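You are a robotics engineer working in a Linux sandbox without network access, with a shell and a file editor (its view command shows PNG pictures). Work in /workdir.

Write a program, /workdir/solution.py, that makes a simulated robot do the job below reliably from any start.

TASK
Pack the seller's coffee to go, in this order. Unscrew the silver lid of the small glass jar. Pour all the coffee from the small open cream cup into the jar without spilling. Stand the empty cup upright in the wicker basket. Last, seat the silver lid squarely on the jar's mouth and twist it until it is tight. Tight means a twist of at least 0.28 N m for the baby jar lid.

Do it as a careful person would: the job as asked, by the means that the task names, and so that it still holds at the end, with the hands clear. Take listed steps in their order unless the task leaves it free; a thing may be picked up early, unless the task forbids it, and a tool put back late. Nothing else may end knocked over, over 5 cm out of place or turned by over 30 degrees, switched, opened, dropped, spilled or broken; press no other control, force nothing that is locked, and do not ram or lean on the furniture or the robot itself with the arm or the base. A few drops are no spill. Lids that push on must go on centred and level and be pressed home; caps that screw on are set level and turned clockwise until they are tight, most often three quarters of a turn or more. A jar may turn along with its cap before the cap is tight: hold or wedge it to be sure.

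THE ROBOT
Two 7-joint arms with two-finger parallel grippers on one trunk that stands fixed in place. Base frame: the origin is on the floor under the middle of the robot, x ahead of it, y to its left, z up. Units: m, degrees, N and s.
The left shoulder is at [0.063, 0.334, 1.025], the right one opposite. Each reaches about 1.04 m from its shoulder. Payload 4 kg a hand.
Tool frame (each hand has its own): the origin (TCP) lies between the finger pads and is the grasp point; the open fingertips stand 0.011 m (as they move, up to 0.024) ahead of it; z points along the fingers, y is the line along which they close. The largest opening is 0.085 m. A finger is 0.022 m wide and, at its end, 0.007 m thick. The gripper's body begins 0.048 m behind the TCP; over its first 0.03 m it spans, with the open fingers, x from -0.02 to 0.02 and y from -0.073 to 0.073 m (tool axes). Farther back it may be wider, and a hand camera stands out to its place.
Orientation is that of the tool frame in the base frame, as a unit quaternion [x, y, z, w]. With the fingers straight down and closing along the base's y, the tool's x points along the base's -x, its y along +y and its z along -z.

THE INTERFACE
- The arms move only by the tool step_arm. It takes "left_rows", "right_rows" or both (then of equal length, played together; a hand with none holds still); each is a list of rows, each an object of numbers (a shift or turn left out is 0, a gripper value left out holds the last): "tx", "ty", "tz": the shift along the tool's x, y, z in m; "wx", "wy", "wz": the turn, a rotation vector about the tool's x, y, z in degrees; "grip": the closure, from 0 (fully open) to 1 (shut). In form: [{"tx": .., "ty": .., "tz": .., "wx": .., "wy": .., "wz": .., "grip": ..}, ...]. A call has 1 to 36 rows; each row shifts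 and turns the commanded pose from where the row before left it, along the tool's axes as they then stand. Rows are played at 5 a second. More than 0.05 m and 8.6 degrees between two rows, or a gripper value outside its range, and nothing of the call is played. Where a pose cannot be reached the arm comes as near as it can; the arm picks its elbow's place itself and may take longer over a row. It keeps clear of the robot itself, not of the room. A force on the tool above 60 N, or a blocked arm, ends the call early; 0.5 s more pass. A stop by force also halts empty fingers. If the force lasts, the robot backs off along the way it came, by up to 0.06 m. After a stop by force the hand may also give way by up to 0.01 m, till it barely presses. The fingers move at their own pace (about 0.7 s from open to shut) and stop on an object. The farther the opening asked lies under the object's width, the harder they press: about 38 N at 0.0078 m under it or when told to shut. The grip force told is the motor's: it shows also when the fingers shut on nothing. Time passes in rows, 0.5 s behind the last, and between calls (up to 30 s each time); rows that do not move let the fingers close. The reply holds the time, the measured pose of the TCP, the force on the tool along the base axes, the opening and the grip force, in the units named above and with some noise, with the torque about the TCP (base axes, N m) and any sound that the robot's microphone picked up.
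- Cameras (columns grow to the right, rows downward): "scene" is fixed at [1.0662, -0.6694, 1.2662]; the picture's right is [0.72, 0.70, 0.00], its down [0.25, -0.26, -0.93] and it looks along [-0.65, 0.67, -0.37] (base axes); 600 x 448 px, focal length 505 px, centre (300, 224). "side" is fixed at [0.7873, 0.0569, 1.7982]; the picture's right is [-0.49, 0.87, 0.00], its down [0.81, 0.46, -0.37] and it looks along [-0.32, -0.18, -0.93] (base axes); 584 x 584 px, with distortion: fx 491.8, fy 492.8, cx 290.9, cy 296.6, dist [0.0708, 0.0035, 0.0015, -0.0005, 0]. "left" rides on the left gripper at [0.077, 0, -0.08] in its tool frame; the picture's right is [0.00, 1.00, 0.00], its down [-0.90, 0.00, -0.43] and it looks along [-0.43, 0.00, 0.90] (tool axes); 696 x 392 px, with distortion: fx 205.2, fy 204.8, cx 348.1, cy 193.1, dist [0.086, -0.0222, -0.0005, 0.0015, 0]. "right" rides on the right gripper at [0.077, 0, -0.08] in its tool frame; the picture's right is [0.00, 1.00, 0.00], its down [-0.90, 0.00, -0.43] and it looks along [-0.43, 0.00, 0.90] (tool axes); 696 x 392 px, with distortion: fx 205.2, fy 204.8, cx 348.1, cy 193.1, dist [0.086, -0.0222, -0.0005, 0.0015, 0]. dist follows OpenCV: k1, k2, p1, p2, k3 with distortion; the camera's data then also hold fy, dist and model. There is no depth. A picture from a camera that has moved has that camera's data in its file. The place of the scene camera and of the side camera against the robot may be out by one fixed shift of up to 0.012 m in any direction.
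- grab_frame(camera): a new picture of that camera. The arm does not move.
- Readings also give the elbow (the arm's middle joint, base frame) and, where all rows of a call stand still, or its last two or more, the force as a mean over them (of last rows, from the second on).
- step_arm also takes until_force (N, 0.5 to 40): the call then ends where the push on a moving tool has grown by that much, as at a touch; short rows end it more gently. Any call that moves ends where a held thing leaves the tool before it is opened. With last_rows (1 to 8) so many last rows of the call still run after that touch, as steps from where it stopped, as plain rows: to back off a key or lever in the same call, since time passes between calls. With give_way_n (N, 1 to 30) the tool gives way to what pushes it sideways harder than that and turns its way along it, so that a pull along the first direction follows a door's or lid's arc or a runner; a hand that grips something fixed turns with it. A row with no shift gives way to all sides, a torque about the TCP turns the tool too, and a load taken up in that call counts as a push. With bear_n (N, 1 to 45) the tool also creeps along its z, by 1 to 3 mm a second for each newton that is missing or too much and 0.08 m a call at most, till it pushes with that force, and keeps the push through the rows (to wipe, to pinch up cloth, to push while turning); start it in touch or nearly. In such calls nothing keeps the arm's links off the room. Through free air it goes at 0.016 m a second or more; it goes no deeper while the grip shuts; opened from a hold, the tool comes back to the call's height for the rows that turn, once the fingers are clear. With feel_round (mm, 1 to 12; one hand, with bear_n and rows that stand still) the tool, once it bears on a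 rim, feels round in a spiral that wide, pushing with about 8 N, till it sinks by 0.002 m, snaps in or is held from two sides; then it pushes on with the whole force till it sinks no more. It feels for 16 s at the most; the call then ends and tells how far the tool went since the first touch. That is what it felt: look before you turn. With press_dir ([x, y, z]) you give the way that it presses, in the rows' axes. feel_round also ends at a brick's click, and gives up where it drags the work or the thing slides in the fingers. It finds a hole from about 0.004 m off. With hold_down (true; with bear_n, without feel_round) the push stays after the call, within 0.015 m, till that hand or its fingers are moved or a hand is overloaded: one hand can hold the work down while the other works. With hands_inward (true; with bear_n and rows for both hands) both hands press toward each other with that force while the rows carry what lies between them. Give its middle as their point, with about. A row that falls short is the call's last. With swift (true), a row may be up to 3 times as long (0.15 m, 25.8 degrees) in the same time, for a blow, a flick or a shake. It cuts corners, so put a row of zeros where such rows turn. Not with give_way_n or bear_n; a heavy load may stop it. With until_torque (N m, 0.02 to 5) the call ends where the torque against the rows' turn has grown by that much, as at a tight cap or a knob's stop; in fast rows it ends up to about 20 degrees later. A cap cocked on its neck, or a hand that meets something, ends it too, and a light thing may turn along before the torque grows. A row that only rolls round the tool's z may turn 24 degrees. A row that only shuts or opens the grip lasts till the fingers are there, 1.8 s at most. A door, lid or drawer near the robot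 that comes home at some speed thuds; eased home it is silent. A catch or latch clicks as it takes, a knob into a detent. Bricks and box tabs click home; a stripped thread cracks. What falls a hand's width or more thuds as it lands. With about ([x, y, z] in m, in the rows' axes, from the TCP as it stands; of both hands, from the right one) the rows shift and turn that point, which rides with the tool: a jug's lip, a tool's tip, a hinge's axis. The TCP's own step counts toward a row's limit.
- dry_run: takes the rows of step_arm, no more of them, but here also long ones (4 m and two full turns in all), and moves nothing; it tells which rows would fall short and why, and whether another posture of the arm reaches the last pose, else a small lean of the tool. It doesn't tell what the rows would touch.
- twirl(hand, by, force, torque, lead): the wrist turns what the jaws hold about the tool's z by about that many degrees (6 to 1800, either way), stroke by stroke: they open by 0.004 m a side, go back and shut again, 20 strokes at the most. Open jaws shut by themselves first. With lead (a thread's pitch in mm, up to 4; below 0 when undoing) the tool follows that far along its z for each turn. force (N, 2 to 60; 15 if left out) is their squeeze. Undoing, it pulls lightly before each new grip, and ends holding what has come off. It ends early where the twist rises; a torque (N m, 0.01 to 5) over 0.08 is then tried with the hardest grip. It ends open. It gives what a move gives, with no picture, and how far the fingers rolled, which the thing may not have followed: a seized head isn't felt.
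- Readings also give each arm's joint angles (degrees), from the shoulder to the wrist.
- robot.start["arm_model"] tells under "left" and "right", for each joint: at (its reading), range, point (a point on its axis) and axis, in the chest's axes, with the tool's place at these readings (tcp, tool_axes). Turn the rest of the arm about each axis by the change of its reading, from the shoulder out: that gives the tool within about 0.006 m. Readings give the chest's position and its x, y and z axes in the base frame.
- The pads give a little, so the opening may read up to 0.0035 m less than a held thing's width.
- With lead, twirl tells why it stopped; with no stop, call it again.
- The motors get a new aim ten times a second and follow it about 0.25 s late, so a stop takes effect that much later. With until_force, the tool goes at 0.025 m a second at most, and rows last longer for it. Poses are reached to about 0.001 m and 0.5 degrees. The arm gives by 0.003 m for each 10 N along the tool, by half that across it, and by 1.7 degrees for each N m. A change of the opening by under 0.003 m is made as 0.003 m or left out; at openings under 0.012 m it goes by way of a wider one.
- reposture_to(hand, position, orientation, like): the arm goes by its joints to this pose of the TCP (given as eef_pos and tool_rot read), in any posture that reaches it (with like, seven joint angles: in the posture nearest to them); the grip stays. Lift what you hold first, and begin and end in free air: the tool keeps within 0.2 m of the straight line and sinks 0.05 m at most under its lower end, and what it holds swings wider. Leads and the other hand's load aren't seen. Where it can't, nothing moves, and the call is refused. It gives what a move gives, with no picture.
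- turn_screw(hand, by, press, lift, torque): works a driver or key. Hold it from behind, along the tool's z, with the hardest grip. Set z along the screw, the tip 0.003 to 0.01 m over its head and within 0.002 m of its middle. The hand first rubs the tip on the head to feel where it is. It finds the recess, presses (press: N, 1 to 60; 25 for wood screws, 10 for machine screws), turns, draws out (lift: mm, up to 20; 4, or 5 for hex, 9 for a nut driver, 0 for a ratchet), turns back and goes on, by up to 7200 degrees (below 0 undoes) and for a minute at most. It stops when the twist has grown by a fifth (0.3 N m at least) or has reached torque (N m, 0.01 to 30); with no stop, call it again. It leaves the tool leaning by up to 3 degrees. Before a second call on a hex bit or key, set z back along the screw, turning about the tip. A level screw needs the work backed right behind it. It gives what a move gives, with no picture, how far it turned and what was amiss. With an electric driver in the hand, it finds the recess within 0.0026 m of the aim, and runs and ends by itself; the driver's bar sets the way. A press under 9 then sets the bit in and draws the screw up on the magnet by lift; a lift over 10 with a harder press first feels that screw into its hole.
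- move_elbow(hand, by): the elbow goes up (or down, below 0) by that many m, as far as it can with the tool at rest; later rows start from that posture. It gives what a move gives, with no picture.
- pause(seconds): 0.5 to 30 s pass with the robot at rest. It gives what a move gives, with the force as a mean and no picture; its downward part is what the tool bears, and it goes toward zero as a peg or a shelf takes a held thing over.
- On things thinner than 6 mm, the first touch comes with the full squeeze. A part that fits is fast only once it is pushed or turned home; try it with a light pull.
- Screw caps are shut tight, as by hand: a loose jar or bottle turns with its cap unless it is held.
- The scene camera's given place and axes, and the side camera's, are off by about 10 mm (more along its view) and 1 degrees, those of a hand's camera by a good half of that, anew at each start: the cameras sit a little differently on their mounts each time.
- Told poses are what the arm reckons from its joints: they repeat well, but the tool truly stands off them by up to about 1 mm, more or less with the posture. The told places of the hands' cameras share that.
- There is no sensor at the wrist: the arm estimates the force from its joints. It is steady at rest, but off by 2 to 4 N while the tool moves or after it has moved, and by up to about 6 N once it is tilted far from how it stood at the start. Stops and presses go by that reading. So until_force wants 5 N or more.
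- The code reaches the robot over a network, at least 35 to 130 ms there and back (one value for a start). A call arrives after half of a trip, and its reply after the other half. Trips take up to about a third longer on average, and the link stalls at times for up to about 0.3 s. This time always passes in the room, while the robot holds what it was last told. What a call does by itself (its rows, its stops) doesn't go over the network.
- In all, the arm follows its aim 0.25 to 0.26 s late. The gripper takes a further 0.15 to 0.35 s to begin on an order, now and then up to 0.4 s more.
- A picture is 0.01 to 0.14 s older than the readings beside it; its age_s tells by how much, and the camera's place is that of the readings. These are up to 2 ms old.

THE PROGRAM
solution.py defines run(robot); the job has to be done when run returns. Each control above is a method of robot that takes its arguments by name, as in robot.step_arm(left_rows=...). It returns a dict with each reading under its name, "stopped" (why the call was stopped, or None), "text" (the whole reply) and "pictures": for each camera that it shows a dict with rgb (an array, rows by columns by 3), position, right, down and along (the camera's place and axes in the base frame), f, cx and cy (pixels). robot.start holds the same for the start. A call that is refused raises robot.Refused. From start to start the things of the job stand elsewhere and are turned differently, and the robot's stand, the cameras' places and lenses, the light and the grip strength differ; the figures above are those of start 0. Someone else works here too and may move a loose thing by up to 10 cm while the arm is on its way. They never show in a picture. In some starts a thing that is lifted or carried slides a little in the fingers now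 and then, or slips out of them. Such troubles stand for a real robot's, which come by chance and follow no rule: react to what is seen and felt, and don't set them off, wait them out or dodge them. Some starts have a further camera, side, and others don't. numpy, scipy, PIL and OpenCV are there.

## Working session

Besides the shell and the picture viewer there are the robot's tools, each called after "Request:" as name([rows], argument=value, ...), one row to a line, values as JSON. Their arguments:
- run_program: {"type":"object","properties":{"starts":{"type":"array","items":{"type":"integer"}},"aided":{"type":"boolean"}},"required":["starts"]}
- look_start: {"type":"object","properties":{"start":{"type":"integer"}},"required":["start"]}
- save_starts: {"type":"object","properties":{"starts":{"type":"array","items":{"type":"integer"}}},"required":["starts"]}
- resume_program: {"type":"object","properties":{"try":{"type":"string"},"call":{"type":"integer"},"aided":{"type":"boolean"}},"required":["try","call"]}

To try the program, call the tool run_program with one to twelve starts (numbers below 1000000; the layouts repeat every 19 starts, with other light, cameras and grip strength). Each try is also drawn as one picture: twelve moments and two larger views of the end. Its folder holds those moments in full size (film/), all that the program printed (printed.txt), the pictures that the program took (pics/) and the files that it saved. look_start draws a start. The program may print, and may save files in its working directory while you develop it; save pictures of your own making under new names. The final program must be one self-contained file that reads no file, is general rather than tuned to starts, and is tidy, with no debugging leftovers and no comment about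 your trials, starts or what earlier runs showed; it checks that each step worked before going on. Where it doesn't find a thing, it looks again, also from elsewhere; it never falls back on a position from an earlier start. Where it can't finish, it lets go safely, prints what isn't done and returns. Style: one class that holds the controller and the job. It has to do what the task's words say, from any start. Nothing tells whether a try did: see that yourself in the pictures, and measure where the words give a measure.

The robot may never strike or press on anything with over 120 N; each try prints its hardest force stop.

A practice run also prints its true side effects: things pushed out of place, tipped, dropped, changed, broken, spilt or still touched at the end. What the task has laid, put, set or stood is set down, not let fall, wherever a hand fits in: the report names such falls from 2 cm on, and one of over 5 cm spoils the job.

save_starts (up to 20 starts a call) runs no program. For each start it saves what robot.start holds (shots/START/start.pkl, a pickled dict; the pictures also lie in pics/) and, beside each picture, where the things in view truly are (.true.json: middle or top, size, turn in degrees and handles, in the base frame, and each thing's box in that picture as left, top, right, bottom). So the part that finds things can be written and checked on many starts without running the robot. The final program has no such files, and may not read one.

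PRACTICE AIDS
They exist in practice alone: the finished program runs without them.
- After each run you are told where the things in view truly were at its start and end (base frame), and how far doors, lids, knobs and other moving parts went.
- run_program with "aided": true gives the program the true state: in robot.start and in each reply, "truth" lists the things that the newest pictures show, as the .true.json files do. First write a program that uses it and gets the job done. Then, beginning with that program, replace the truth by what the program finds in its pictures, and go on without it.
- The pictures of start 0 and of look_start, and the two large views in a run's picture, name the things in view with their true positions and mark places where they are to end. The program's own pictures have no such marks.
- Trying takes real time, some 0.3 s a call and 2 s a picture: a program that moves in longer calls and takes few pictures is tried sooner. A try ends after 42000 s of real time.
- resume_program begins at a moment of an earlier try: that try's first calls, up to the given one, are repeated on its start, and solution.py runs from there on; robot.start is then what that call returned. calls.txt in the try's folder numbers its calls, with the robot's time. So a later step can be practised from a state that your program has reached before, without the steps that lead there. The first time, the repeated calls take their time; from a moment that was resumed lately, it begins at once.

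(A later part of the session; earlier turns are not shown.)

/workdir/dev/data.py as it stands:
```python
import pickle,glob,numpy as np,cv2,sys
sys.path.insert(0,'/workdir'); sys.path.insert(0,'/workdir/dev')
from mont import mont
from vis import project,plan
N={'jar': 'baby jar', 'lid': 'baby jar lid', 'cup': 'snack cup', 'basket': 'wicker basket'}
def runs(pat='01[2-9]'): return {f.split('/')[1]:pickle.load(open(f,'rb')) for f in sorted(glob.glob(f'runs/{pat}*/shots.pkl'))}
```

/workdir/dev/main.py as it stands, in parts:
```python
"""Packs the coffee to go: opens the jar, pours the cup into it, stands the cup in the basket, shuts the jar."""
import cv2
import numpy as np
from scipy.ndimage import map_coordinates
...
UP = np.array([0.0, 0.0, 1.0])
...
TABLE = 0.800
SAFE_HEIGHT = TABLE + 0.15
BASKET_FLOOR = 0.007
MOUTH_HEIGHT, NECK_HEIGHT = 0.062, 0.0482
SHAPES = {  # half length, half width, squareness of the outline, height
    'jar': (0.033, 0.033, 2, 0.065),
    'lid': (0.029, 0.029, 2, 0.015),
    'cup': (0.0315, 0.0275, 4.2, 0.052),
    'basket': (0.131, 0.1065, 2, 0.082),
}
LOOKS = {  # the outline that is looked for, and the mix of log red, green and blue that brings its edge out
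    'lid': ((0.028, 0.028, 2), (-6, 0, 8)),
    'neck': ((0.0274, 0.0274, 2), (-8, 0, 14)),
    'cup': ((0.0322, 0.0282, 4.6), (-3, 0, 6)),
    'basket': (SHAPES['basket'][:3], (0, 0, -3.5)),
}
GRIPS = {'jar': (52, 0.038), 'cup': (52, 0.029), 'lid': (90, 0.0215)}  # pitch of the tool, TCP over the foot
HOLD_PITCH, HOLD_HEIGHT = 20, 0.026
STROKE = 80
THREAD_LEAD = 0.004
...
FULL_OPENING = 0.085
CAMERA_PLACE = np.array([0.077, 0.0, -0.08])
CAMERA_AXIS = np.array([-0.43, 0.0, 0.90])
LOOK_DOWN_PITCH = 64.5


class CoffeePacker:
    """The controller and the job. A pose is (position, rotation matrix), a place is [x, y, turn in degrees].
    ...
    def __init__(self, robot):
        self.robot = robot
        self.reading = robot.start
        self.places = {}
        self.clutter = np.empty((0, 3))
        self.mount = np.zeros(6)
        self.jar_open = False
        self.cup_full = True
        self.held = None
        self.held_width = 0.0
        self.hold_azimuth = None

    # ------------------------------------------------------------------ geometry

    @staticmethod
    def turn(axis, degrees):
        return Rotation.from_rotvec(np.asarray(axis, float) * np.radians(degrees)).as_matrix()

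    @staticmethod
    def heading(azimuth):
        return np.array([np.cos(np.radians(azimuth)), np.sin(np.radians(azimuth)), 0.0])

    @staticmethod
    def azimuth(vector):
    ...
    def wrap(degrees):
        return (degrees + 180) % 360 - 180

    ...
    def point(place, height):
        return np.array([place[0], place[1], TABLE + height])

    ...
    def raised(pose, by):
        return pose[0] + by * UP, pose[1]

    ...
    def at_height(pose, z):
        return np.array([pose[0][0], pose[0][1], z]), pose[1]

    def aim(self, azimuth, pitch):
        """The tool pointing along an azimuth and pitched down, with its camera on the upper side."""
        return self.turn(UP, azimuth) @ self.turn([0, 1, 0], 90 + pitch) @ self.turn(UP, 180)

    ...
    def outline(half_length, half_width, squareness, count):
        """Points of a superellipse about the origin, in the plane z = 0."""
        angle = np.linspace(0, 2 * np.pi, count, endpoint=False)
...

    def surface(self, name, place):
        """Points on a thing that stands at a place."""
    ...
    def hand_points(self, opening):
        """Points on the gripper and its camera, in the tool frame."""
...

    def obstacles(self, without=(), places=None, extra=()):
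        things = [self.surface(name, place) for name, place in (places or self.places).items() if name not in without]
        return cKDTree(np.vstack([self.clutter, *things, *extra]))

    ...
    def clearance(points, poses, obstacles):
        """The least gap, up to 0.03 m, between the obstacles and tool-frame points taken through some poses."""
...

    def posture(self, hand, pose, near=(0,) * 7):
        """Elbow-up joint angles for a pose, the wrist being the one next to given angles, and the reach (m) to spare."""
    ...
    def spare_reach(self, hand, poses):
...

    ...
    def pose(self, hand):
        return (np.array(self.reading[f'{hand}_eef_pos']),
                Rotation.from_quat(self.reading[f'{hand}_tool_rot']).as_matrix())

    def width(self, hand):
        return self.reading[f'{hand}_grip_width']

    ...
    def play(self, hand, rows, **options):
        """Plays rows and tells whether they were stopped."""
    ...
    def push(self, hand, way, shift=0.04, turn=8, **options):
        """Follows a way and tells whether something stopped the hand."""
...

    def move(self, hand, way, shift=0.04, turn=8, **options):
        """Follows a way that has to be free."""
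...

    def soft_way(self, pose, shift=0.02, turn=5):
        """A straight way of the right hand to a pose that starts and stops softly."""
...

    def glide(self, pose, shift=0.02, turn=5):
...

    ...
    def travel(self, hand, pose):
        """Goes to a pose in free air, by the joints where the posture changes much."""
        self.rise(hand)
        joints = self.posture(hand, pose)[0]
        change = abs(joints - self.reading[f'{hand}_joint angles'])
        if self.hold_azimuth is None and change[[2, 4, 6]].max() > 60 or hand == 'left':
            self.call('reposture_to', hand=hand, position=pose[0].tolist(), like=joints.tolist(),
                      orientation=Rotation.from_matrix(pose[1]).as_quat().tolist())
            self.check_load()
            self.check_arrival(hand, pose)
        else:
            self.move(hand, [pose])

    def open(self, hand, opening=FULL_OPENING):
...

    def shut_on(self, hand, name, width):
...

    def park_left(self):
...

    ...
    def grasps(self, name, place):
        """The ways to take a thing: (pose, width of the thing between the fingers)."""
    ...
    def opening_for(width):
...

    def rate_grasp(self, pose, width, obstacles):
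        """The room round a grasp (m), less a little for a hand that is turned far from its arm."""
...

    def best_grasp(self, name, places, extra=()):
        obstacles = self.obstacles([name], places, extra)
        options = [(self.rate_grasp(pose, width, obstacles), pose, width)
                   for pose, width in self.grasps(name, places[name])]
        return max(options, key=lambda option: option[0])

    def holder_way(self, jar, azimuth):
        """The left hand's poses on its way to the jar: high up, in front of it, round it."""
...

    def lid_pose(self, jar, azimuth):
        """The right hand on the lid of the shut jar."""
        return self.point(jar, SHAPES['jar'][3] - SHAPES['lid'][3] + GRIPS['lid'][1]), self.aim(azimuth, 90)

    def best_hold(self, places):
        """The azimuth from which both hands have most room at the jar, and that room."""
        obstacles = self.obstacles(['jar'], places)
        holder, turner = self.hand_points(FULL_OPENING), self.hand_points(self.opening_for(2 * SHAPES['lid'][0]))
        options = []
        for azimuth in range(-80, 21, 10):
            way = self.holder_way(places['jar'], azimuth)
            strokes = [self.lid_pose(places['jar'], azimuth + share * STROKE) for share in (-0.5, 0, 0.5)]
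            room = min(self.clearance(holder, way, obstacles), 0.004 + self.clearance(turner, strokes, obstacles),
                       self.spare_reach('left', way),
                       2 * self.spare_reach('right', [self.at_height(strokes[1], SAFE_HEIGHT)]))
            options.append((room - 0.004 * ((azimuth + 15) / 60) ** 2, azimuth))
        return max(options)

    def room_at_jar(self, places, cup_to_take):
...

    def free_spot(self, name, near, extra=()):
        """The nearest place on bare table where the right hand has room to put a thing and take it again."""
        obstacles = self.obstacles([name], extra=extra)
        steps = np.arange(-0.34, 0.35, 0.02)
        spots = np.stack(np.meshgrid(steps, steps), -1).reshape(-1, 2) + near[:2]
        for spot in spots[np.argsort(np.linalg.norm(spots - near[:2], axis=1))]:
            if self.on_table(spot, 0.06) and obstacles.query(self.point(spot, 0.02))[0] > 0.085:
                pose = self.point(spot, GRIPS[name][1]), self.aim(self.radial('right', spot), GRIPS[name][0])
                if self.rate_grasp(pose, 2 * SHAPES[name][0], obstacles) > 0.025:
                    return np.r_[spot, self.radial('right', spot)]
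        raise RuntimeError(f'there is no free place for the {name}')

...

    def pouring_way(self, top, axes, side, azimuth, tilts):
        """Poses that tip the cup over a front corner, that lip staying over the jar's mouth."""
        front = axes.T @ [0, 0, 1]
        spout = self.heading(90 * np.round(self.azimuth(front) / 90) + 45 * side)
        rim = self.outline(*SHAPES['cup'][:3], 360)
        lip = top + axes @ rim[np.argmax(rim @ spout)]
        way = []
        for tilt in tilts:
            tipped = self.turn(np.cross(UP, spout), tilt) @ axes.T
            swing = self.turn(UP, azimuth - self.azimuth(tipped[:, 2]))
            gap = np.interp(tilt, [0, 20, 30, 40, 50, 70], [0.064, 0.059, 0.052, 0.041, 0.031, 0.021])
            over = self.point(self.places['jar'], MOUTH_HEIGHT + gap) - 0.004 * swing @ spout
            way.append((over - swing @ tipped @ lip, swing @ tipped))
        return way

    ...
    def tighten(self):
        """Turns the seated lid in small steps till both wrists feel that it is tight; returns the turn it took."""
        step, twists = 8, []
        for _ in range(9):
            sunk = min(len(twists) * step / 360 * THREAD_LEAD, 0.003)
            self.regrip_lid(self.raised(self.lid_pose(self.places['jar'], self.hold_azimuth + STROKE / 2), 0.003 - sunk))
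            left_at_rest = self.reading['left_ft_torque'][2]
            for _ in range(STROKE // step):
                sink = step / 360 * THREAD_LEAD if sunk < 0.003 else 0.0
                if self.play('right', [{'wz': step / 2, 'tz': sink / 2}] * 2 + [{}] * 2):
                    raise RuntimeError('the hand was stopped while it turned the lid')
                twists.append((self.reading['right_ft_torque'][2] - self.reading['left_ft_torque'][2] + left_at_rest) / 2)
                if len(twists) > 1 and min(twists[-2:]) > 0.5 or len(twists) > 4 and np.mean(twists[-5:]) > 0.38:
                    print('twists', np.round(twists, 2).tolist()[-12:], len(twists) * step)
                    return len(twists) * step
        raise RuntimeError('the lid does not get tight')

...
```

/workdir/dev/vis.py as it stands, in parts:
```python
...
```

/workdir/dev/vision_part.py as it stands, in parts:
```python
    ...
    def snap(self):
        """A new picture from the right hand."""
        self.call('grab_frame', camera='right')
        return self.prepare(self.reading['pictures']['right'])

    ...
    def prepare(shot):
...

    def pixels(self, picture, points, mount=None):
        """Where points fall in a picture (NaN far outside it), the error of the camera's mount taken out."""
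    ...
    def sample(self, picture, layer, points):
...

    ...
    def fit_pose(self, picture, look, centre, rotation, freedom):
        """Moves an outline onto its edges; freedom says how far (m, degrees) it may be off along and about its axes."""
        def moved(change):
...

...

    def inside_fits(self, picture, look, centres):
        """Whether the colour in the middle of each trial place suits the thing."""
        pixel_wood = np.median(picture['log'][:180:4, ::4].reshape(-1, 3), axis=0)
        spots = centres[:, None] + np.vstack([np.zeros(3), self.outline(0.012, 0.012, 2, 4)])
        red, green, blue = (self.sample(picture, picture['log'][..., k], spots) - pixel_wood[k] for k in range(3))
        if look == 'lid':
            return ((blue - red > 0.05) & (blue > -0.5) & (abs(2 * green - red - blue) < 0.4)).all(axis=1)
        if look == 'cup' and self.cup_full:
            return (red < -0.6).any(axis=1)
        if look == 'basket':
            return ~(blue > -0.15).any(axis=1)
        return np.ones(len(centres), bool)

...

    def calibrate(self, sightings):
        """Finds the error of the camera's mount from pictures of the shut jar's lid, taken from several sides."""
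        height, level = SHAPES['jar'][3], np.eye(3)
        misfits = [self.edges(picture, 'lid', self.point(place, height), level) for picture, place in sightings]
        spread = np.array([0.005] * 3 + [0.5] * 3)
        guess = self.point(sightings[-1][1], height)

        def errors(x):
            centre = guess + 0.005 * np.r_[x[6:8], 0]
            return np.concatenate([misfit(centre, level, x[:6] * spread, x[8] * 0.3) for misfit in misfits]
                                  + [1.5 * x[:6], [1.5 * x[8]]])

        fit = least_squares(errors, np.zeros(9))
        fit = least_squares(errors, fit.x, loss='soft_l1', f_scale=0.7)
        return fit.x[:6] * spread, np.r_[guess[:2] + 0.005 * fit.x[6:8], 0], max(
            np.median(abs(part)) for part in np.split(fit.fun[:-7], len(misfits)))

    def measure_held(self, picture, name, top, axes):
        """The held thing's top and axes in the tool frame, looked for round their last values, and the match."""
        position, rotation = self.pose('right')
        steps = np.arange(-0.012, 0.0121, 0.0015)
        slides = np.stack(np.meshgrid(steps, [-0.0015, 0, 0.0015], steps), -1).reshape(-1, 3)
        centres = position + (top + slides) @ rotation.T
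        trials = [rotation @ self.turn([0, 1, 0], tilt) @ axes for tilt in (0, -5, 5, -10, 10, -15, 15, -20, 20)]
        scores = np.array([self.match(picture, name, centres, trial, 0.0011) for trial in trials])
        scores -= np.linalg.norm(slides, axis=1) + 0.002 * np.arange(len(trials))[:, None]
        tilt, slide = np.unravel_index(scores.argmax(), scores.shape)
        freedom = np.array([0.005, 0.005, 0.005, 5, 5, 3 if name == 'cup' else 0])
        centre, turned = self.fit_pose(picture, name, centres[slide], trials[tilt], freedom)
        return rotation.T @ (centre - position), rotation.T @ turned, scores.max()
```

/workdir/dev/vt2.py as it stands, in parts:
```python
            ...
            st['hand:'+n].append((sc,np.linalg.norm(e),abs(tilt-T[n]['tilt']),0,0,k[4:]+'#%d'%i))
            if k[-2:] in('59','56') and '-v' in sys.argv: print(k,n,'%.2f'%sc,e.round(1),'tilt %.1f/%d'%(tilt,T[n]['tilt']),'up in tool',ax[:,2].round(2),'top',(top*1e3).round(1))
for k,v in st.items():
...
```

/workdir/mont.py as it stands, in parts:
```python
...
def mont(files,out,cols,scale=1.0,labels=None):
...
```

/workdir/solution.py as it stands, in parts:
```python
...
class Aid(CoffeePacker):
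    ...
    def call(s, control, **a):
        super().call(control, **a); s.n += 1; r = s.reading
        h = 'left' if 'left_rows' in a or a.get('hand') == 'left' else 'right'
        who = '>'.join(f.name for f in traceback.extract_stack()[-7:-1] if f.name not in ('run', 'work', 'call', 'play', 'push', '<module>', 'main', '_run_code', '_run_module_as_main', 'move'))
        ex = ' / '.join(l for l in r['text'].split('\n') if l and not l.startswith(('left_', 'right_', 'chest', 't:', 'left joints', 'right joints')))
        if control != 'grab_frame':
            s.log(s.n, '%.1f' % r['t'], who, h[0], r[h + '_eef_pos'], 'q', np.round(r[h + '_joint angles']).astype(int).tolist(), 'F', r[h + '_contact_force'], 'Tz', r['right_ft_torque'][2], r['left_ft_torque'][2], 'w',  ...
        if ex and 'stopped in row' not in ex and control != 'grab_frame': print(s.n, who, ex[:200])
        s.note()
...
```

View /workdir/m.png

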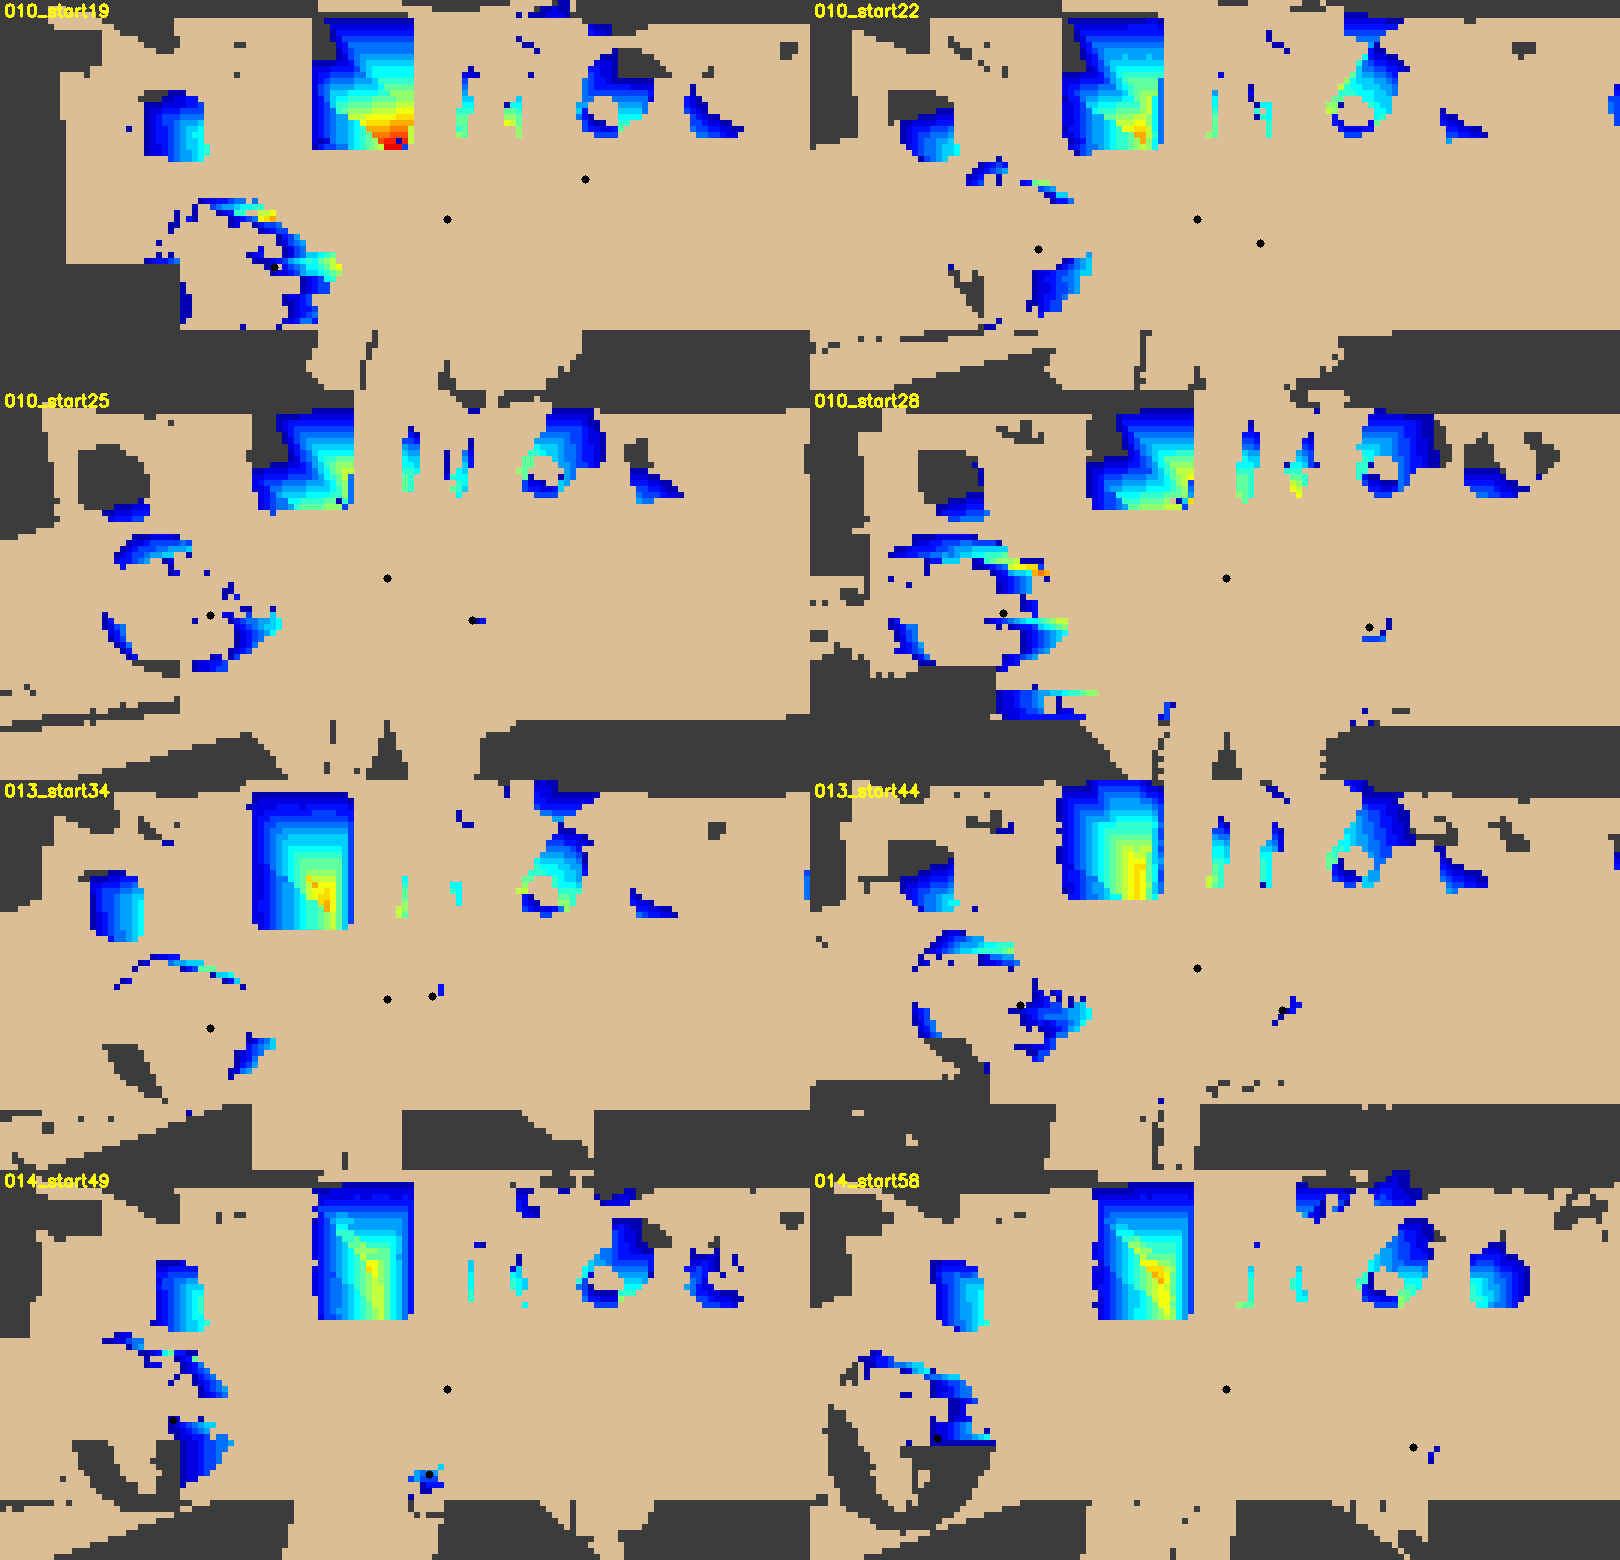

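```bash
cd /workdir && cp dev/main.py dev/main_v2.py && cp dev/vision_part.py dev/vision_part_v2.py && python3 - <<'E'
s=open('dev/main.py').read(); v=open('dev/vision_part.py').read()
def sub(t,a,b,new):
    i=t.index(a); j=t.index(b,i) if b else len(t); return t[:i]+new+t[j:]
def rep(t,a,b):
    assert t.count(a)==1,(a,t.count(a)); return t.replace(a,b)

s=rep(s,'import cv2\n','from contextlib import suppress\n\nimport cv2\n')
s=rep(s,"GRIPS = {","LEAST_MATCH = {'lid': 0.5, 'neck': 0.47, 'cup': 0.52, 'basket': 0.45}\nGRIPS = {")
s=rep(s,"LOOK_DOWN_PITCH = 64.5\n","LOOK_DOWN_PITCH = 64.5\nOVERVIEWS = ((0.50, -0.36, 0), (0.60, -0.14, 0), (0.54, 0.14, 20))  # places that the camera looks down on\nATTEMPTS = 5\n")
s=sub(s,"        self.places = {}\n","    # ------------------------------------------------------------------ geometry",'''        self.places = {}
        self.clutter = np.empty((0, 3))
        self.bare_table = None
        self.wood = None
        self.mount = np.zeros(6)
        self.jar_open = False
        self.cup_full = True
        self.held = None
        self.held_width = 0.0
        self.first_grip = self.grip = None
        self.holder = None

''')
s=s.replace("self.hold_azimuth is None and change","self.holder is None and change")

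v=sub(v,"    def inside_fits","    def calibrate",'''    def tint(self, picture, points):
        """Log red, green and blue at some points, less those of the table's wood."""
        return [self.sample(picture, picture['log'][..., k], points) - self.wood[k] for k in range(3)]

    def inside_fits(self, picture, look, centres):
        """Whether the colour in the middle of each trial place suits the thing."""
        red, green, blue = self.tint(picture, centres[:, None] + np.vstack([np.zeros(3), self.outline(0.012, 0.012, 2, 4)]))
        if look == 'lid':
            return ((blue - red > 0.05) & (blue > -0.5) & (abs(2 * green - red - blue) < 0.4)).all(axis=1)
        if look == 'cup':
            return (red < -0.6 if self.cup_full else blue - red > 0).any(axis=1)
        if look == 'basket' and self.held is None and self.cup_full:
            return ~(blue > -0.15).any(axis=1)
        return np.ones(len(centres), bool)

    def scan(self, picture, look, centre, span, step, turn_step):
        """Tries a level outline on a grid round a centre; returns rows of (match, x, y, turn), the best first."""
        steps = np.arange(-int(span / step), int(span / step) + 1) * step
        centres = centre + np.stack(np.meshgrid(steps, steps, [0]), -1).reshape(-1, 3)
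        centres = centres[self.inside_fits(picture, look, centres)]
        turns = np.array([0]) if look in ('lid', 'neck') else np.arange(0, 180, turn_step)
        gap = max(0.8 * step, 1.4 * (picture['position'][2] - centre[2]) / picture['f'])
        scores = np.array([self.match(picture, look, centres, self.turn(UP, turn), gap) for turn in turns])
        trials = np.column_stack([scores.max(axis=0), centres[:, :2], turns[scores.argmax(axis=0)]])
        return trials[np.argsort(-trials[:, 0])]

    def search(self, picture, look, height, place, span=0.0):
        """The best match of a level outline at a height, at a place or within a span round it: (match, place)."""
        step = 0.006 if look == 'basket' else 0.0015
        seeds = [place]
        if span > 0:
            seeds, trials = [], self.scan(picture, look, self.point(place, height), span, 2 * step, 22.5)
            while len(trials) and len(seeds) < 5:
                seeds.append(trials[0, 1:])
                trials = trials[np.linalg.norm(trials[:, 1:3] - trials[0, 1:3], axis=1) > 8 * step]
        trials = np.vstack([np.r_[0, place]] + [
            self.scan(picture, look, self.point(seed, height), 0.008 + 3 * step, step, 7.5)[:1] for seed in seeds])
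        best = trials[trials[:, 0].argmax()]
        if best[0] < 0.3:
            return best[0], best[1:]
        freedom = np.array([0.01, 0.01, 0, 0, 0, 0 if look in ('lid', 'neck') else 10])
        centre, rotation = self.fit_pose(picture, look, self.point(best[1:], height), self.turn(UP, best[3]), freedom)
        return best[0], np.r_[centre[:2], self.azimuth(rotation[:, 0])]

    def look_of(self, name):
        """The outline by which a thing is known, and its height."""
        if name == 'jar':
            return ('neck', NECK_HEIGHT) if self.jar_open else ('lid', SHAPES['jar'][3])
        return name, SHAPES[name][3]

    def sight(self, picture, name, spans):
        """Looks for a thing in widening spans round its last place, and notes where it is."""
        look, height = self.look_of(name)
        for span in spans:
            match, place = self.search(picture, look, height, self.places[name], span)
            if match > LEAST_MATCH[look]:
                self.places[name] = place
                return True
        return False

    def view_pose(self, target, azimuth, distance, pitch=LOOK_DOWN_PITCH):
        """The pose from which the camera sees a point; what is held stays level and does not hide it."""
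        if self.held is None:
            rotation, ray = self.aim(azimuth, pitch), CAMERA_AXIS
        else:
            rotation, ray = self.standing_pose([0, 0, azimuth])[1], np.array([0.0, 0.0, 1.0])
        return target - rotation @ (CAMERA_PLACE + distance * ray), rotation

    def find(self, name):
        """Looks for a thing from above its last place, then from farther off and from elsewhere."""
        if self.holder is not None:
            raise RuntimeError(f'the {name} is not where it was')
        place, height = self.places[name], self.look_of(name)[1]
        radial, near = self.radial('right', place), 0.3 if self.held or name == 'basket' else 0.27 - height
        views = [(place, radial, near, 0.13), (place, radial - 25, 0.36, 0.25), (place, radial + 25, 0.36, 0.25)]
        for spot, azimuth, distance, span in views + [(view, view[2], 0.36, 0.3) for view in OVERVIEWS]:
            pose = self.view_pose(self.point(spot, height), azimuth, distance)
            if self.spare_reach('right', [pose]) > 0:
                self.travel('right', pose)
                self.places[name] = np.array([spot[0], spot[1], place[2]])
                if self.sight(self.snap(), name, (span,)):
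                    return
                self.places[name] = place
        raise RuntimeError(f'the {name} is nowhere to be seen')

    def stays(self, name):
        """Tells whether a thing is still at its place; if it is not, finds the new one."""
        before = self.places[name]
        if not self.sight(self.snap(), name, (0, 0.13)):
            self.find(name)
            return False
        shift, swing = self.places[name][:2] - before[:2], self.wrap(2 * (self.places[name][2] - before[2])) / 2
        return np.linalg.norm(shift) < (0.015 if name == 'basket' else 0.008) and (name != 'cup' or abs(swing) < 8)

''')
v=rep(v,"spread = np.array([0.005] * 3 + [0.5] * 3)","spread = np.array([0.005, 0.005, 0.008, 0.5, 0.5, 0.5])")
v=sub(v,"    def measure_held",None,'''    def best_sighting(self, pictures, name):
        """The place at which several pictures agree best that a thing stands."""
        look, height = self.look_of(name)
        options = []
        for picture in pictures:
            place = self.search(picture, look, height, picture['position'] * [1, 1, 0], 0.27)[1]
            sightings = sorted((self.search(other, look, height, place) for other in pictures), key=lambda found: -found[0])
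            options.append((sightings[0][0] + 0.5 * sightings[1][0], sightings[0][1]))
        return max(options, key=lambda option: option[0])[1]

    def map_table(self, pictures):
        """Notes where the table is bare and where other things than those of the job stand on it."""
        front = min(place[0] for place in self.places.values())
        steps = np.arange(front, 1.0, 0.01), np.arange(-0.75, 0.6, 0.01), TABLE + np.arange(0.005, 0.1, 0.015)
        cells = np.stack(np.meshgrid(*steps, indexing='ij'), -1)
        votes = []
        for picture in pictures:
            tints = cv2.GaussianBlur(picture['log'], (0, 0), 1.2) - self.wood
            odd = (abs(tints @ [[11, 0], [-16.5, -3.4], [5.5, 4.5]]).max(axis=2) > 1).astype(np.float32)
            odd = cv2.morphologyEx(odd, cv2.MORPH_CLOSE, np.ones((9, 9)))
            odd[int(picture['cy'] + 0.15 * picture['fy']):] = np.nan
            known = np.zeros(odd.shape, np.uint8)
            for name, place in self.places.items():
                spots = self.pixels(picture, self.surface(name, place))
                spots = spots[np.isfinite(spots[:, 0])].astype(np.int32)
                if len(spots):
                    cv2.fillConvexPoly(known, cv2.convexHull(spots), 1)
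            odd[cv2.dilate(known, np.ones((15, 15))) > 0] = np.nan
            votes.append(self.sample(picture, odd, cells))
        views, odd = np.isfinite(votes).sum(axis=0), np.nansum(votes, axis=0)
        solid = (views >= 2) & (odd > 0.6 * views)
        self.clutter = cells[solid & solid[..., :3].any(axis=2, keepdims=True)]
        self.bare_table = cKDTree(cells[(views >= 1) & (odd < 0.4 * views) & (cells[..., 2] < TABLE + 0.01)][:, :2])

    def on_table(self, place):
        return self.bare_table.query(place[:2])[0] < 0.008

    def in_hand(self):
        """Measures how the held thing sits in the fingers: its top and its axes in the tool frame."""
        if self.held in LOOKS:
            picture, (position, rotation), (top, axes) = self.snap(), self.pose('right'), self.grip
            picture['shades'][self.held] = self.held_shade(picture, position + rotation @ top, rotation @ axes)
            steps, tilts = np.arange(-0.012, 0.0121, 0.001), np.arange(-18, 19, 3)
            slides = np.stack(np.meshgrid(steps, [0], steps), -1).reshape(-1, 3)
            centres = position + (top + slides) @ rotation.T
            trials = [rotation @ self.turn([0, 1, 0], tilt) @ axes for tilt in tilts]
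            scores = np.array([self.match(picture, self.held, centres, trial, 0.0009) for trial in trials])
            scores -= 3 * np.linalg.norm(slides, axis=1) + 0.002 * abs(tilts)[:, None]
            if scores.max() > 0.3:
                tilt, slide = np.unravel_index(scores.argmax(), scores.shape)
                pinch = abs(axes[1]).round()
                freedom = np.r_[0.005 - 0.004 * pinch, 3 * pinch]
                centre, turned = self.fit_pose(picture, self.held, centres[slide], trials[tilt], freedom)
                self.grip = rotation.T @ (centre - position), rotation.T @ turned
        return self.grip

    def held_shade(self, picture, centre, rotation):
        """A picture in which the held thing is evenly light and all else is darker."""
        rim = self.rim(self.held, 40)[0] @ rotation.T
        if self.held == 'lid':
            face = np.nanmedian(self.tint(picture, centre + 0.5 * rim), axis=1) + self.wood
            return -np.minimum(np.linalg.norm((picture['log'] - face) @ [[1, -7], [1, 0], [1, 7]], axis=2), 1.3)
        level = np.nanmedian(self.sample(picture, picture['shades']['cup'], centre + 0.9 * rim))
        return np.clip(picture['shades']['cup'], level - 2.0, level - 0.5)

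    def check_grip(self, slide, tilt):
        """Measures the held thing; one that has slid (m) or tilted (degrees) too far is to be taken anew."""
        (top, axes), (first_top, first_axes) = self.in_hand(), self.first_grip
        if np.linalg.norm(top - first_top) > slide or axes[:, 2] @ first_axes[:, 2] < np.cos(np.radians(tilt)):
            raise RuntimeError(f'the {self.held} has slid in the fingers')

    def shows_coffee(self, picture, centre):
        """Whether a good part of a small level disc is as dark as coffee."""
        disc = centre + np.vstack([self.outline(radius, radius, 2, 12) for radius in (0.004, 0.008, 0.012)])
        return np.mean(self.tint(picture, disc)[0] < -0.6) > 0.25
''')
s=s.replace('    #VISION\n',v)

s=sub(s,"    def obstacles(","    @staticmethod\n    def clearance",'''    def obstacles(self, without, places=None, holder=None):
        """What a hand has to keep clear of: clutter, the things of the job and the left hand if it is at the jar."""
        things = [self.surface(name, place) for name, place in (places or self.places).items() if name not in without]
        if holder or self.holder:
            hand = self.hand_points(FULL_OPENING)
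            things += [hand @ rotation.T + position for position, rotation in (holder or self.holder)[1:]]
        return cKDTree(np.vstack([self.clutter, *things]))

''')
s=rep(s,"def best_grasp(self, name, places, extra=()):\n        obstacles = self.obstacles([name], places, extra)","def best_grasp(self, name, places, holder=None):\n        obstacles = self.obstacles([name], places, holder)")
s=sub(s,"    def free_spot(","    def pouring_way",'''    def free_spot(self, name, near, holder):
        """The nearest place on bare table where the right hand has room to put a thing and take it again."""
        obstacles = self.obstacles([name], holder=holder)
        steps = np.arange(-0.34, 0.35, 0.02)
        spots = np.stack(np.meshgrid(steps, steps), -1).reshape(-1, 2) + near[:2]
        for spot in spots[np.argsort(np.linalg.norm(spots - near[:2], axis=1))]:
            if self.on_table(spot) and obstacles.query(self.point(spot, 0.02))[0] > 0.085:
                pose = self.point(spot, GRIPS[name][1]), self.aim(self.radial('right', spot), GRIPS[name][0])
                if self.rate_grasp(pose, 2 * SHAPES[name][0], obstacles) > 0.025:
                    return np.r_[spot, self.radial('right', spot)]
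        raise RuntimeError(f'there is no free place for the {name}')

    # ------------------------------------------------------------------ handling

    def take(self, name, lift):
        """Picks a thing up with the right hand; looks at it all the way down and follows it if it was moved."""
        for _ in range(ATTEMPTS):
            room, pose, width = self.best_grasp(name, self.places)
            if room < 0.002:
                raise RuntimeError(f'there is no room to take the {name}')
            self.travel('right', self.at_height(pose, SAFE_HEIGHT))
            self.open('right', self.opening_for(width))
            for height in (0.065, 0.035 if name == 'lid' else 0.045, 0.0):
                if not self.stays(name):
                    break
                pose = min((grasp for grasp, _ in self.grasps(name, self.places[name])),
                           key=lambda grasp: np.linalg.norm(grasp[1] - pose[1]))
                self.move('right', [self.raised(pose, height)], shift=0.01, until_force=10)
            else:
                break
        else:
            raise RuntimeError(f'the {name} keeps moving')
        self.shut_on('right', name, width)
        self.note_grip(name)
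        self.glide(self.raised(self.pose('right'), lift), shift=0.012)

    def note_grip(self, name):
        """Notes that the right hand holds a thing in the way in which such a thing is taken."""
        rotation = self.pose('right')[1]
        facing = self.azimuth(rotation[:, 0])
        if name == 'cup':
            facing += 90 * np.round((self.places['cup'][2] - facing) / 90)
        self.held, self.held_width = name, self.width('right')
        self.first_grip = self.grip = (SHAPES[name][3] - GRIPS[name][1]) * rotation[2], rotation.T @ self.turn(UP, facing)

    def standing_pose(self, place, floor=0.0):
        """The pose of the right hand at which the held thing stands upright at a place, the hand turned as told."""
        top, axes = self.grip
        rotation = self.turn(UP, place[2] - self.azimuth(axes[0])) @ axes.T
        return self.point(place, floor + SHAPES[self.held][3]) - rotation @ top, rotation

    def put(self, pose):
        """Lowers the held thing, which would stand at this pose of the hand, till it touches, and lets go."""
        if self.pose('right')[0][2] > pose[0][2] + 0.022:
            self.move('right', [self.raised(pose, 0.02)], shift=0.005, until_force=8)
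        if not self.push('right', [self.raised(pose, -0.015)], shift=0.002, until_force=6):
            raise RuntimeError(f'the {self.held} met nothing to stand on')
        self.open('right', self.opening_for(self.held_width) - 0.003)
        self.move('right', [self.raised(self.pose('right'), 0.05)], shift=0.012)
        self.rise('right')

    def put_aside(self, holder=None):
        name = self.held
        spot = self.free_spot(name, self.pose('right')[0], holder)
        self.in_hand()
        self.glide(self.at_height(self.standing_pose(spot), self.pose('right')[0][2]), shift=0.03, turn=7)
        self.places[name] = spot
        self.glide(self.raised(self.standing_pose(spot), 0.035))
        self.in_hand()
        self.put(self.standing_pose(spot))

    def make_room(self, cup_to_take):
        """Shifts the jar a little if the hands could not work round it where it stands."""
        if self.room_at_jar(self.places, cup_to_take) > 0.014:
            return
        jar, best = self.places['jar'], (self.room_at_jar(self.places, cup_to_take), None)
        obstacles = self.obstacles(['jar'])
        for distance in (0.04, 0.07, 0.1):
            for direction in range(0, 360, 30):
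                place = jar + distance * self.heading(direction)
                if self.on_table(place) and obstacles.query(self.point(place, 0.04))[0] > 0.055:
                    room = self.room_at_jar({**self.places, 'jar': place}, cup_to_take)
                    best = max(best, (room, place), key=lambda option: option[0])
            if best[0] > 0.01:
                break
        if best[1] is not None:
            self.take('jar', 0.012)
            position, rotation = self.pose('right')
            self.places['jar'] = best[1]
            self.glide((np.r_[best[1][:2], position[2]], rotation))
            self.put(self.raised(self.pose('right'), -0.012))
            self.find('jar')

    def hold_jar(self):
        """Closes the left hand round the jar while the right hand watches from above."""
        room, azimuth = self.best_hold(self.places)
        if room < 0.006:
            raise RuntimeError('there is no room to hold the jar')
        self.travel('right', self.at_height(self.lid_pose(azimuth), SAFE_HEIGHT))
        self.expect('jar')
        self.travel('left', self.holder_way(self.places['jar'], azimuth)[0])
        self.holder = self.holder_way(self.places['jar'], azimuth)
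        self.open('left')
        for stage, options in ((1, {'shift': 0.025}), (2, {'shift': 0.01, 'until_force': 10})):
            self.expect('jar')
            self.holder = self.holder_way(self.places['jar'], azimuth)
            self.move('left', [self.holder[stage]], **options)
        self.expect('jar')
        self.shut_on('left', 'jar', 2 * SHAPES['jar'][0])
        self.expect('jar')
        return azimuth

    def release_jar(self):
        if self.holder is not None:
            high, front, _ = self.holder
            self.open('left')
            if self.pose('left')[0][2] < high[0][2] - 0.02:
                self.push('left', [front, high], shift=0.02, turn=5)
            self.holder = None
        self.park_left()

    def regrip_lid(self, pose):
        lid_width = 2 * SHAPES['lid'][0]
        self.open('right', lid_width + 0.014)
        self.move('right', [pose], shift=0.015)
        self.shut_on('right', 'lid', lid_width)

    def lid_lifts(self):
        """Pulls lightly on the lid; a lid that stays on is left as it was."""
        pose = self.pose('right')
        if not self.push('right', [self.raised(pose, 0.014)], shift=0.002, until_force=9):
            return True
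        self.push('right', [pose], shift=0.002)
        return False

    def let_go(self):
        """Sets down what is held and takes both hands clear."""
        if self.held:
            with suppress(RuntimeError):
                self.rise('right')
                self.put_aside()
        if self.held:
            with suppress(RuntimeError):
                self.push('right', [self.at_height(self.pose('right'), TABLE)], shift=0.004, until_force=6)
        self.open('right', self.width('right') + 0.015)
        self.rise('right')
        self.open('right')
        self.release_jar()

    # ------------------------------------------------------------------ the job

    def survey(self):
        """Finds the things, the error of the camera's mount and the free room on the table."""
        self.park_left()
        pictures = []
        for view in OVERVIEWS:
            self.travel('right', self.view_pose(self.point(view, 0), view[2], 0.42))
            pictures.append(self.snap())
        self.wood = np.median(np.vstack([picture['log'][:180].reshape(-1, 3) for picture in pictures]), axis=0)
        self.places = {'jar': self.best_sighting(pictures, 'jar')}
        self.find('jar')
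        for askew, pitch in ((60, 70), (-60, 70), (0, LOOK_DOWN_PITCH)):
            jar = self.point(self.places['jar'], SHAPES['jar'][3])
            self.travel('right', self.view_pose(jar, self.radial('right', jar) + askew, 0.2, pitch))
            pictures.append(self.snap())
        sightings = [(picture, *self.search(picture, *self.look_of('jar'), self.places['jar'], 0.02)) for picture in pictures]
        if min(match for _, match, _ in sightings[-3:]) < LEAST_MATCH['lid']:
            raise RuntimeError('the jar was not seen from all sides')
        mount, jar, misfit = self.calibrate([(picture, place) for picture, match, place in sightings if match > LEAST_MATCH['lid']])
        if misfit > 0.8:
            raise RuntimeError('the views of the jar do not agree')
        self.mount = mount
        self.places = {'jar': jar, **{name: self.best_sighting(pictures[:3], name) for name in ('cup', 'basket')}}
        self.find('basket')
        self.find('cup')
        self.map_table(pictures)

    def look_round(self):
        """Finds the things anew, and with them whether the lid is on the jar."""
        jar = self.places['jar']
        self.travel('right', self.view_pose(self.point(jar, 0), self.radial('right', jar), 0.27))
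        picture = self.snap()
        shut, opened = (self.search(picture, look, height, jar, 0.13)[0] - LEAST_MATCH[look]
                        for look, height in (('lid', SHAPES['jar'][3]), ('neck', NECK_HEIGHT)))
        if max(shut, opened) > 0:
            self.jar_open = opened > shut
        if self.jar_open:
            self.places.setdefault('lid', jar)
        else:
            self.places.pop('lid', None)
        for name in list(self.places):
            self.find(name)

    def unscrew(self):
        if self.jar_open:
            return
        self.make_room(cup_to_take=self.cup_full)
        azimuth = self.hold_jar()
        rise = THREAD_LEAD * STROKE / 360
        for stroke in range(12):
            lifted = min(stroke * rise, 0.003)
            self.regrip_lid(self.raised(self.lid_pose(azimuth - STROKE / 2), lifted))
            self.move('right', [self.raised(self.lid_pose(azimuth + STROKE / 2), lifted + rise)], turn=6)
            if stroke >= 3 and self.lid_lifts():
                break
        else:
            raise RuntimeError('the lid does not come off')
        self.jar_open = True
        self.note_grip('lid')
        self.glide(self.at_height(self.lid_pose(azimuth), SAFE_HEIGHT - 0.03))
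        self.put_aside()
        self.release_jar()
        self.find('lid')

''')
s=sub(s,"    def lid_pose(","    def best_hold",'''    def lid_pose(self, azimuth, jar=None):
        """The right hand on the lid of the shut jar."""
        height = SHAPES['jar'][3] - SHAPES['lid'][3] + GRIPS['lid'][1]
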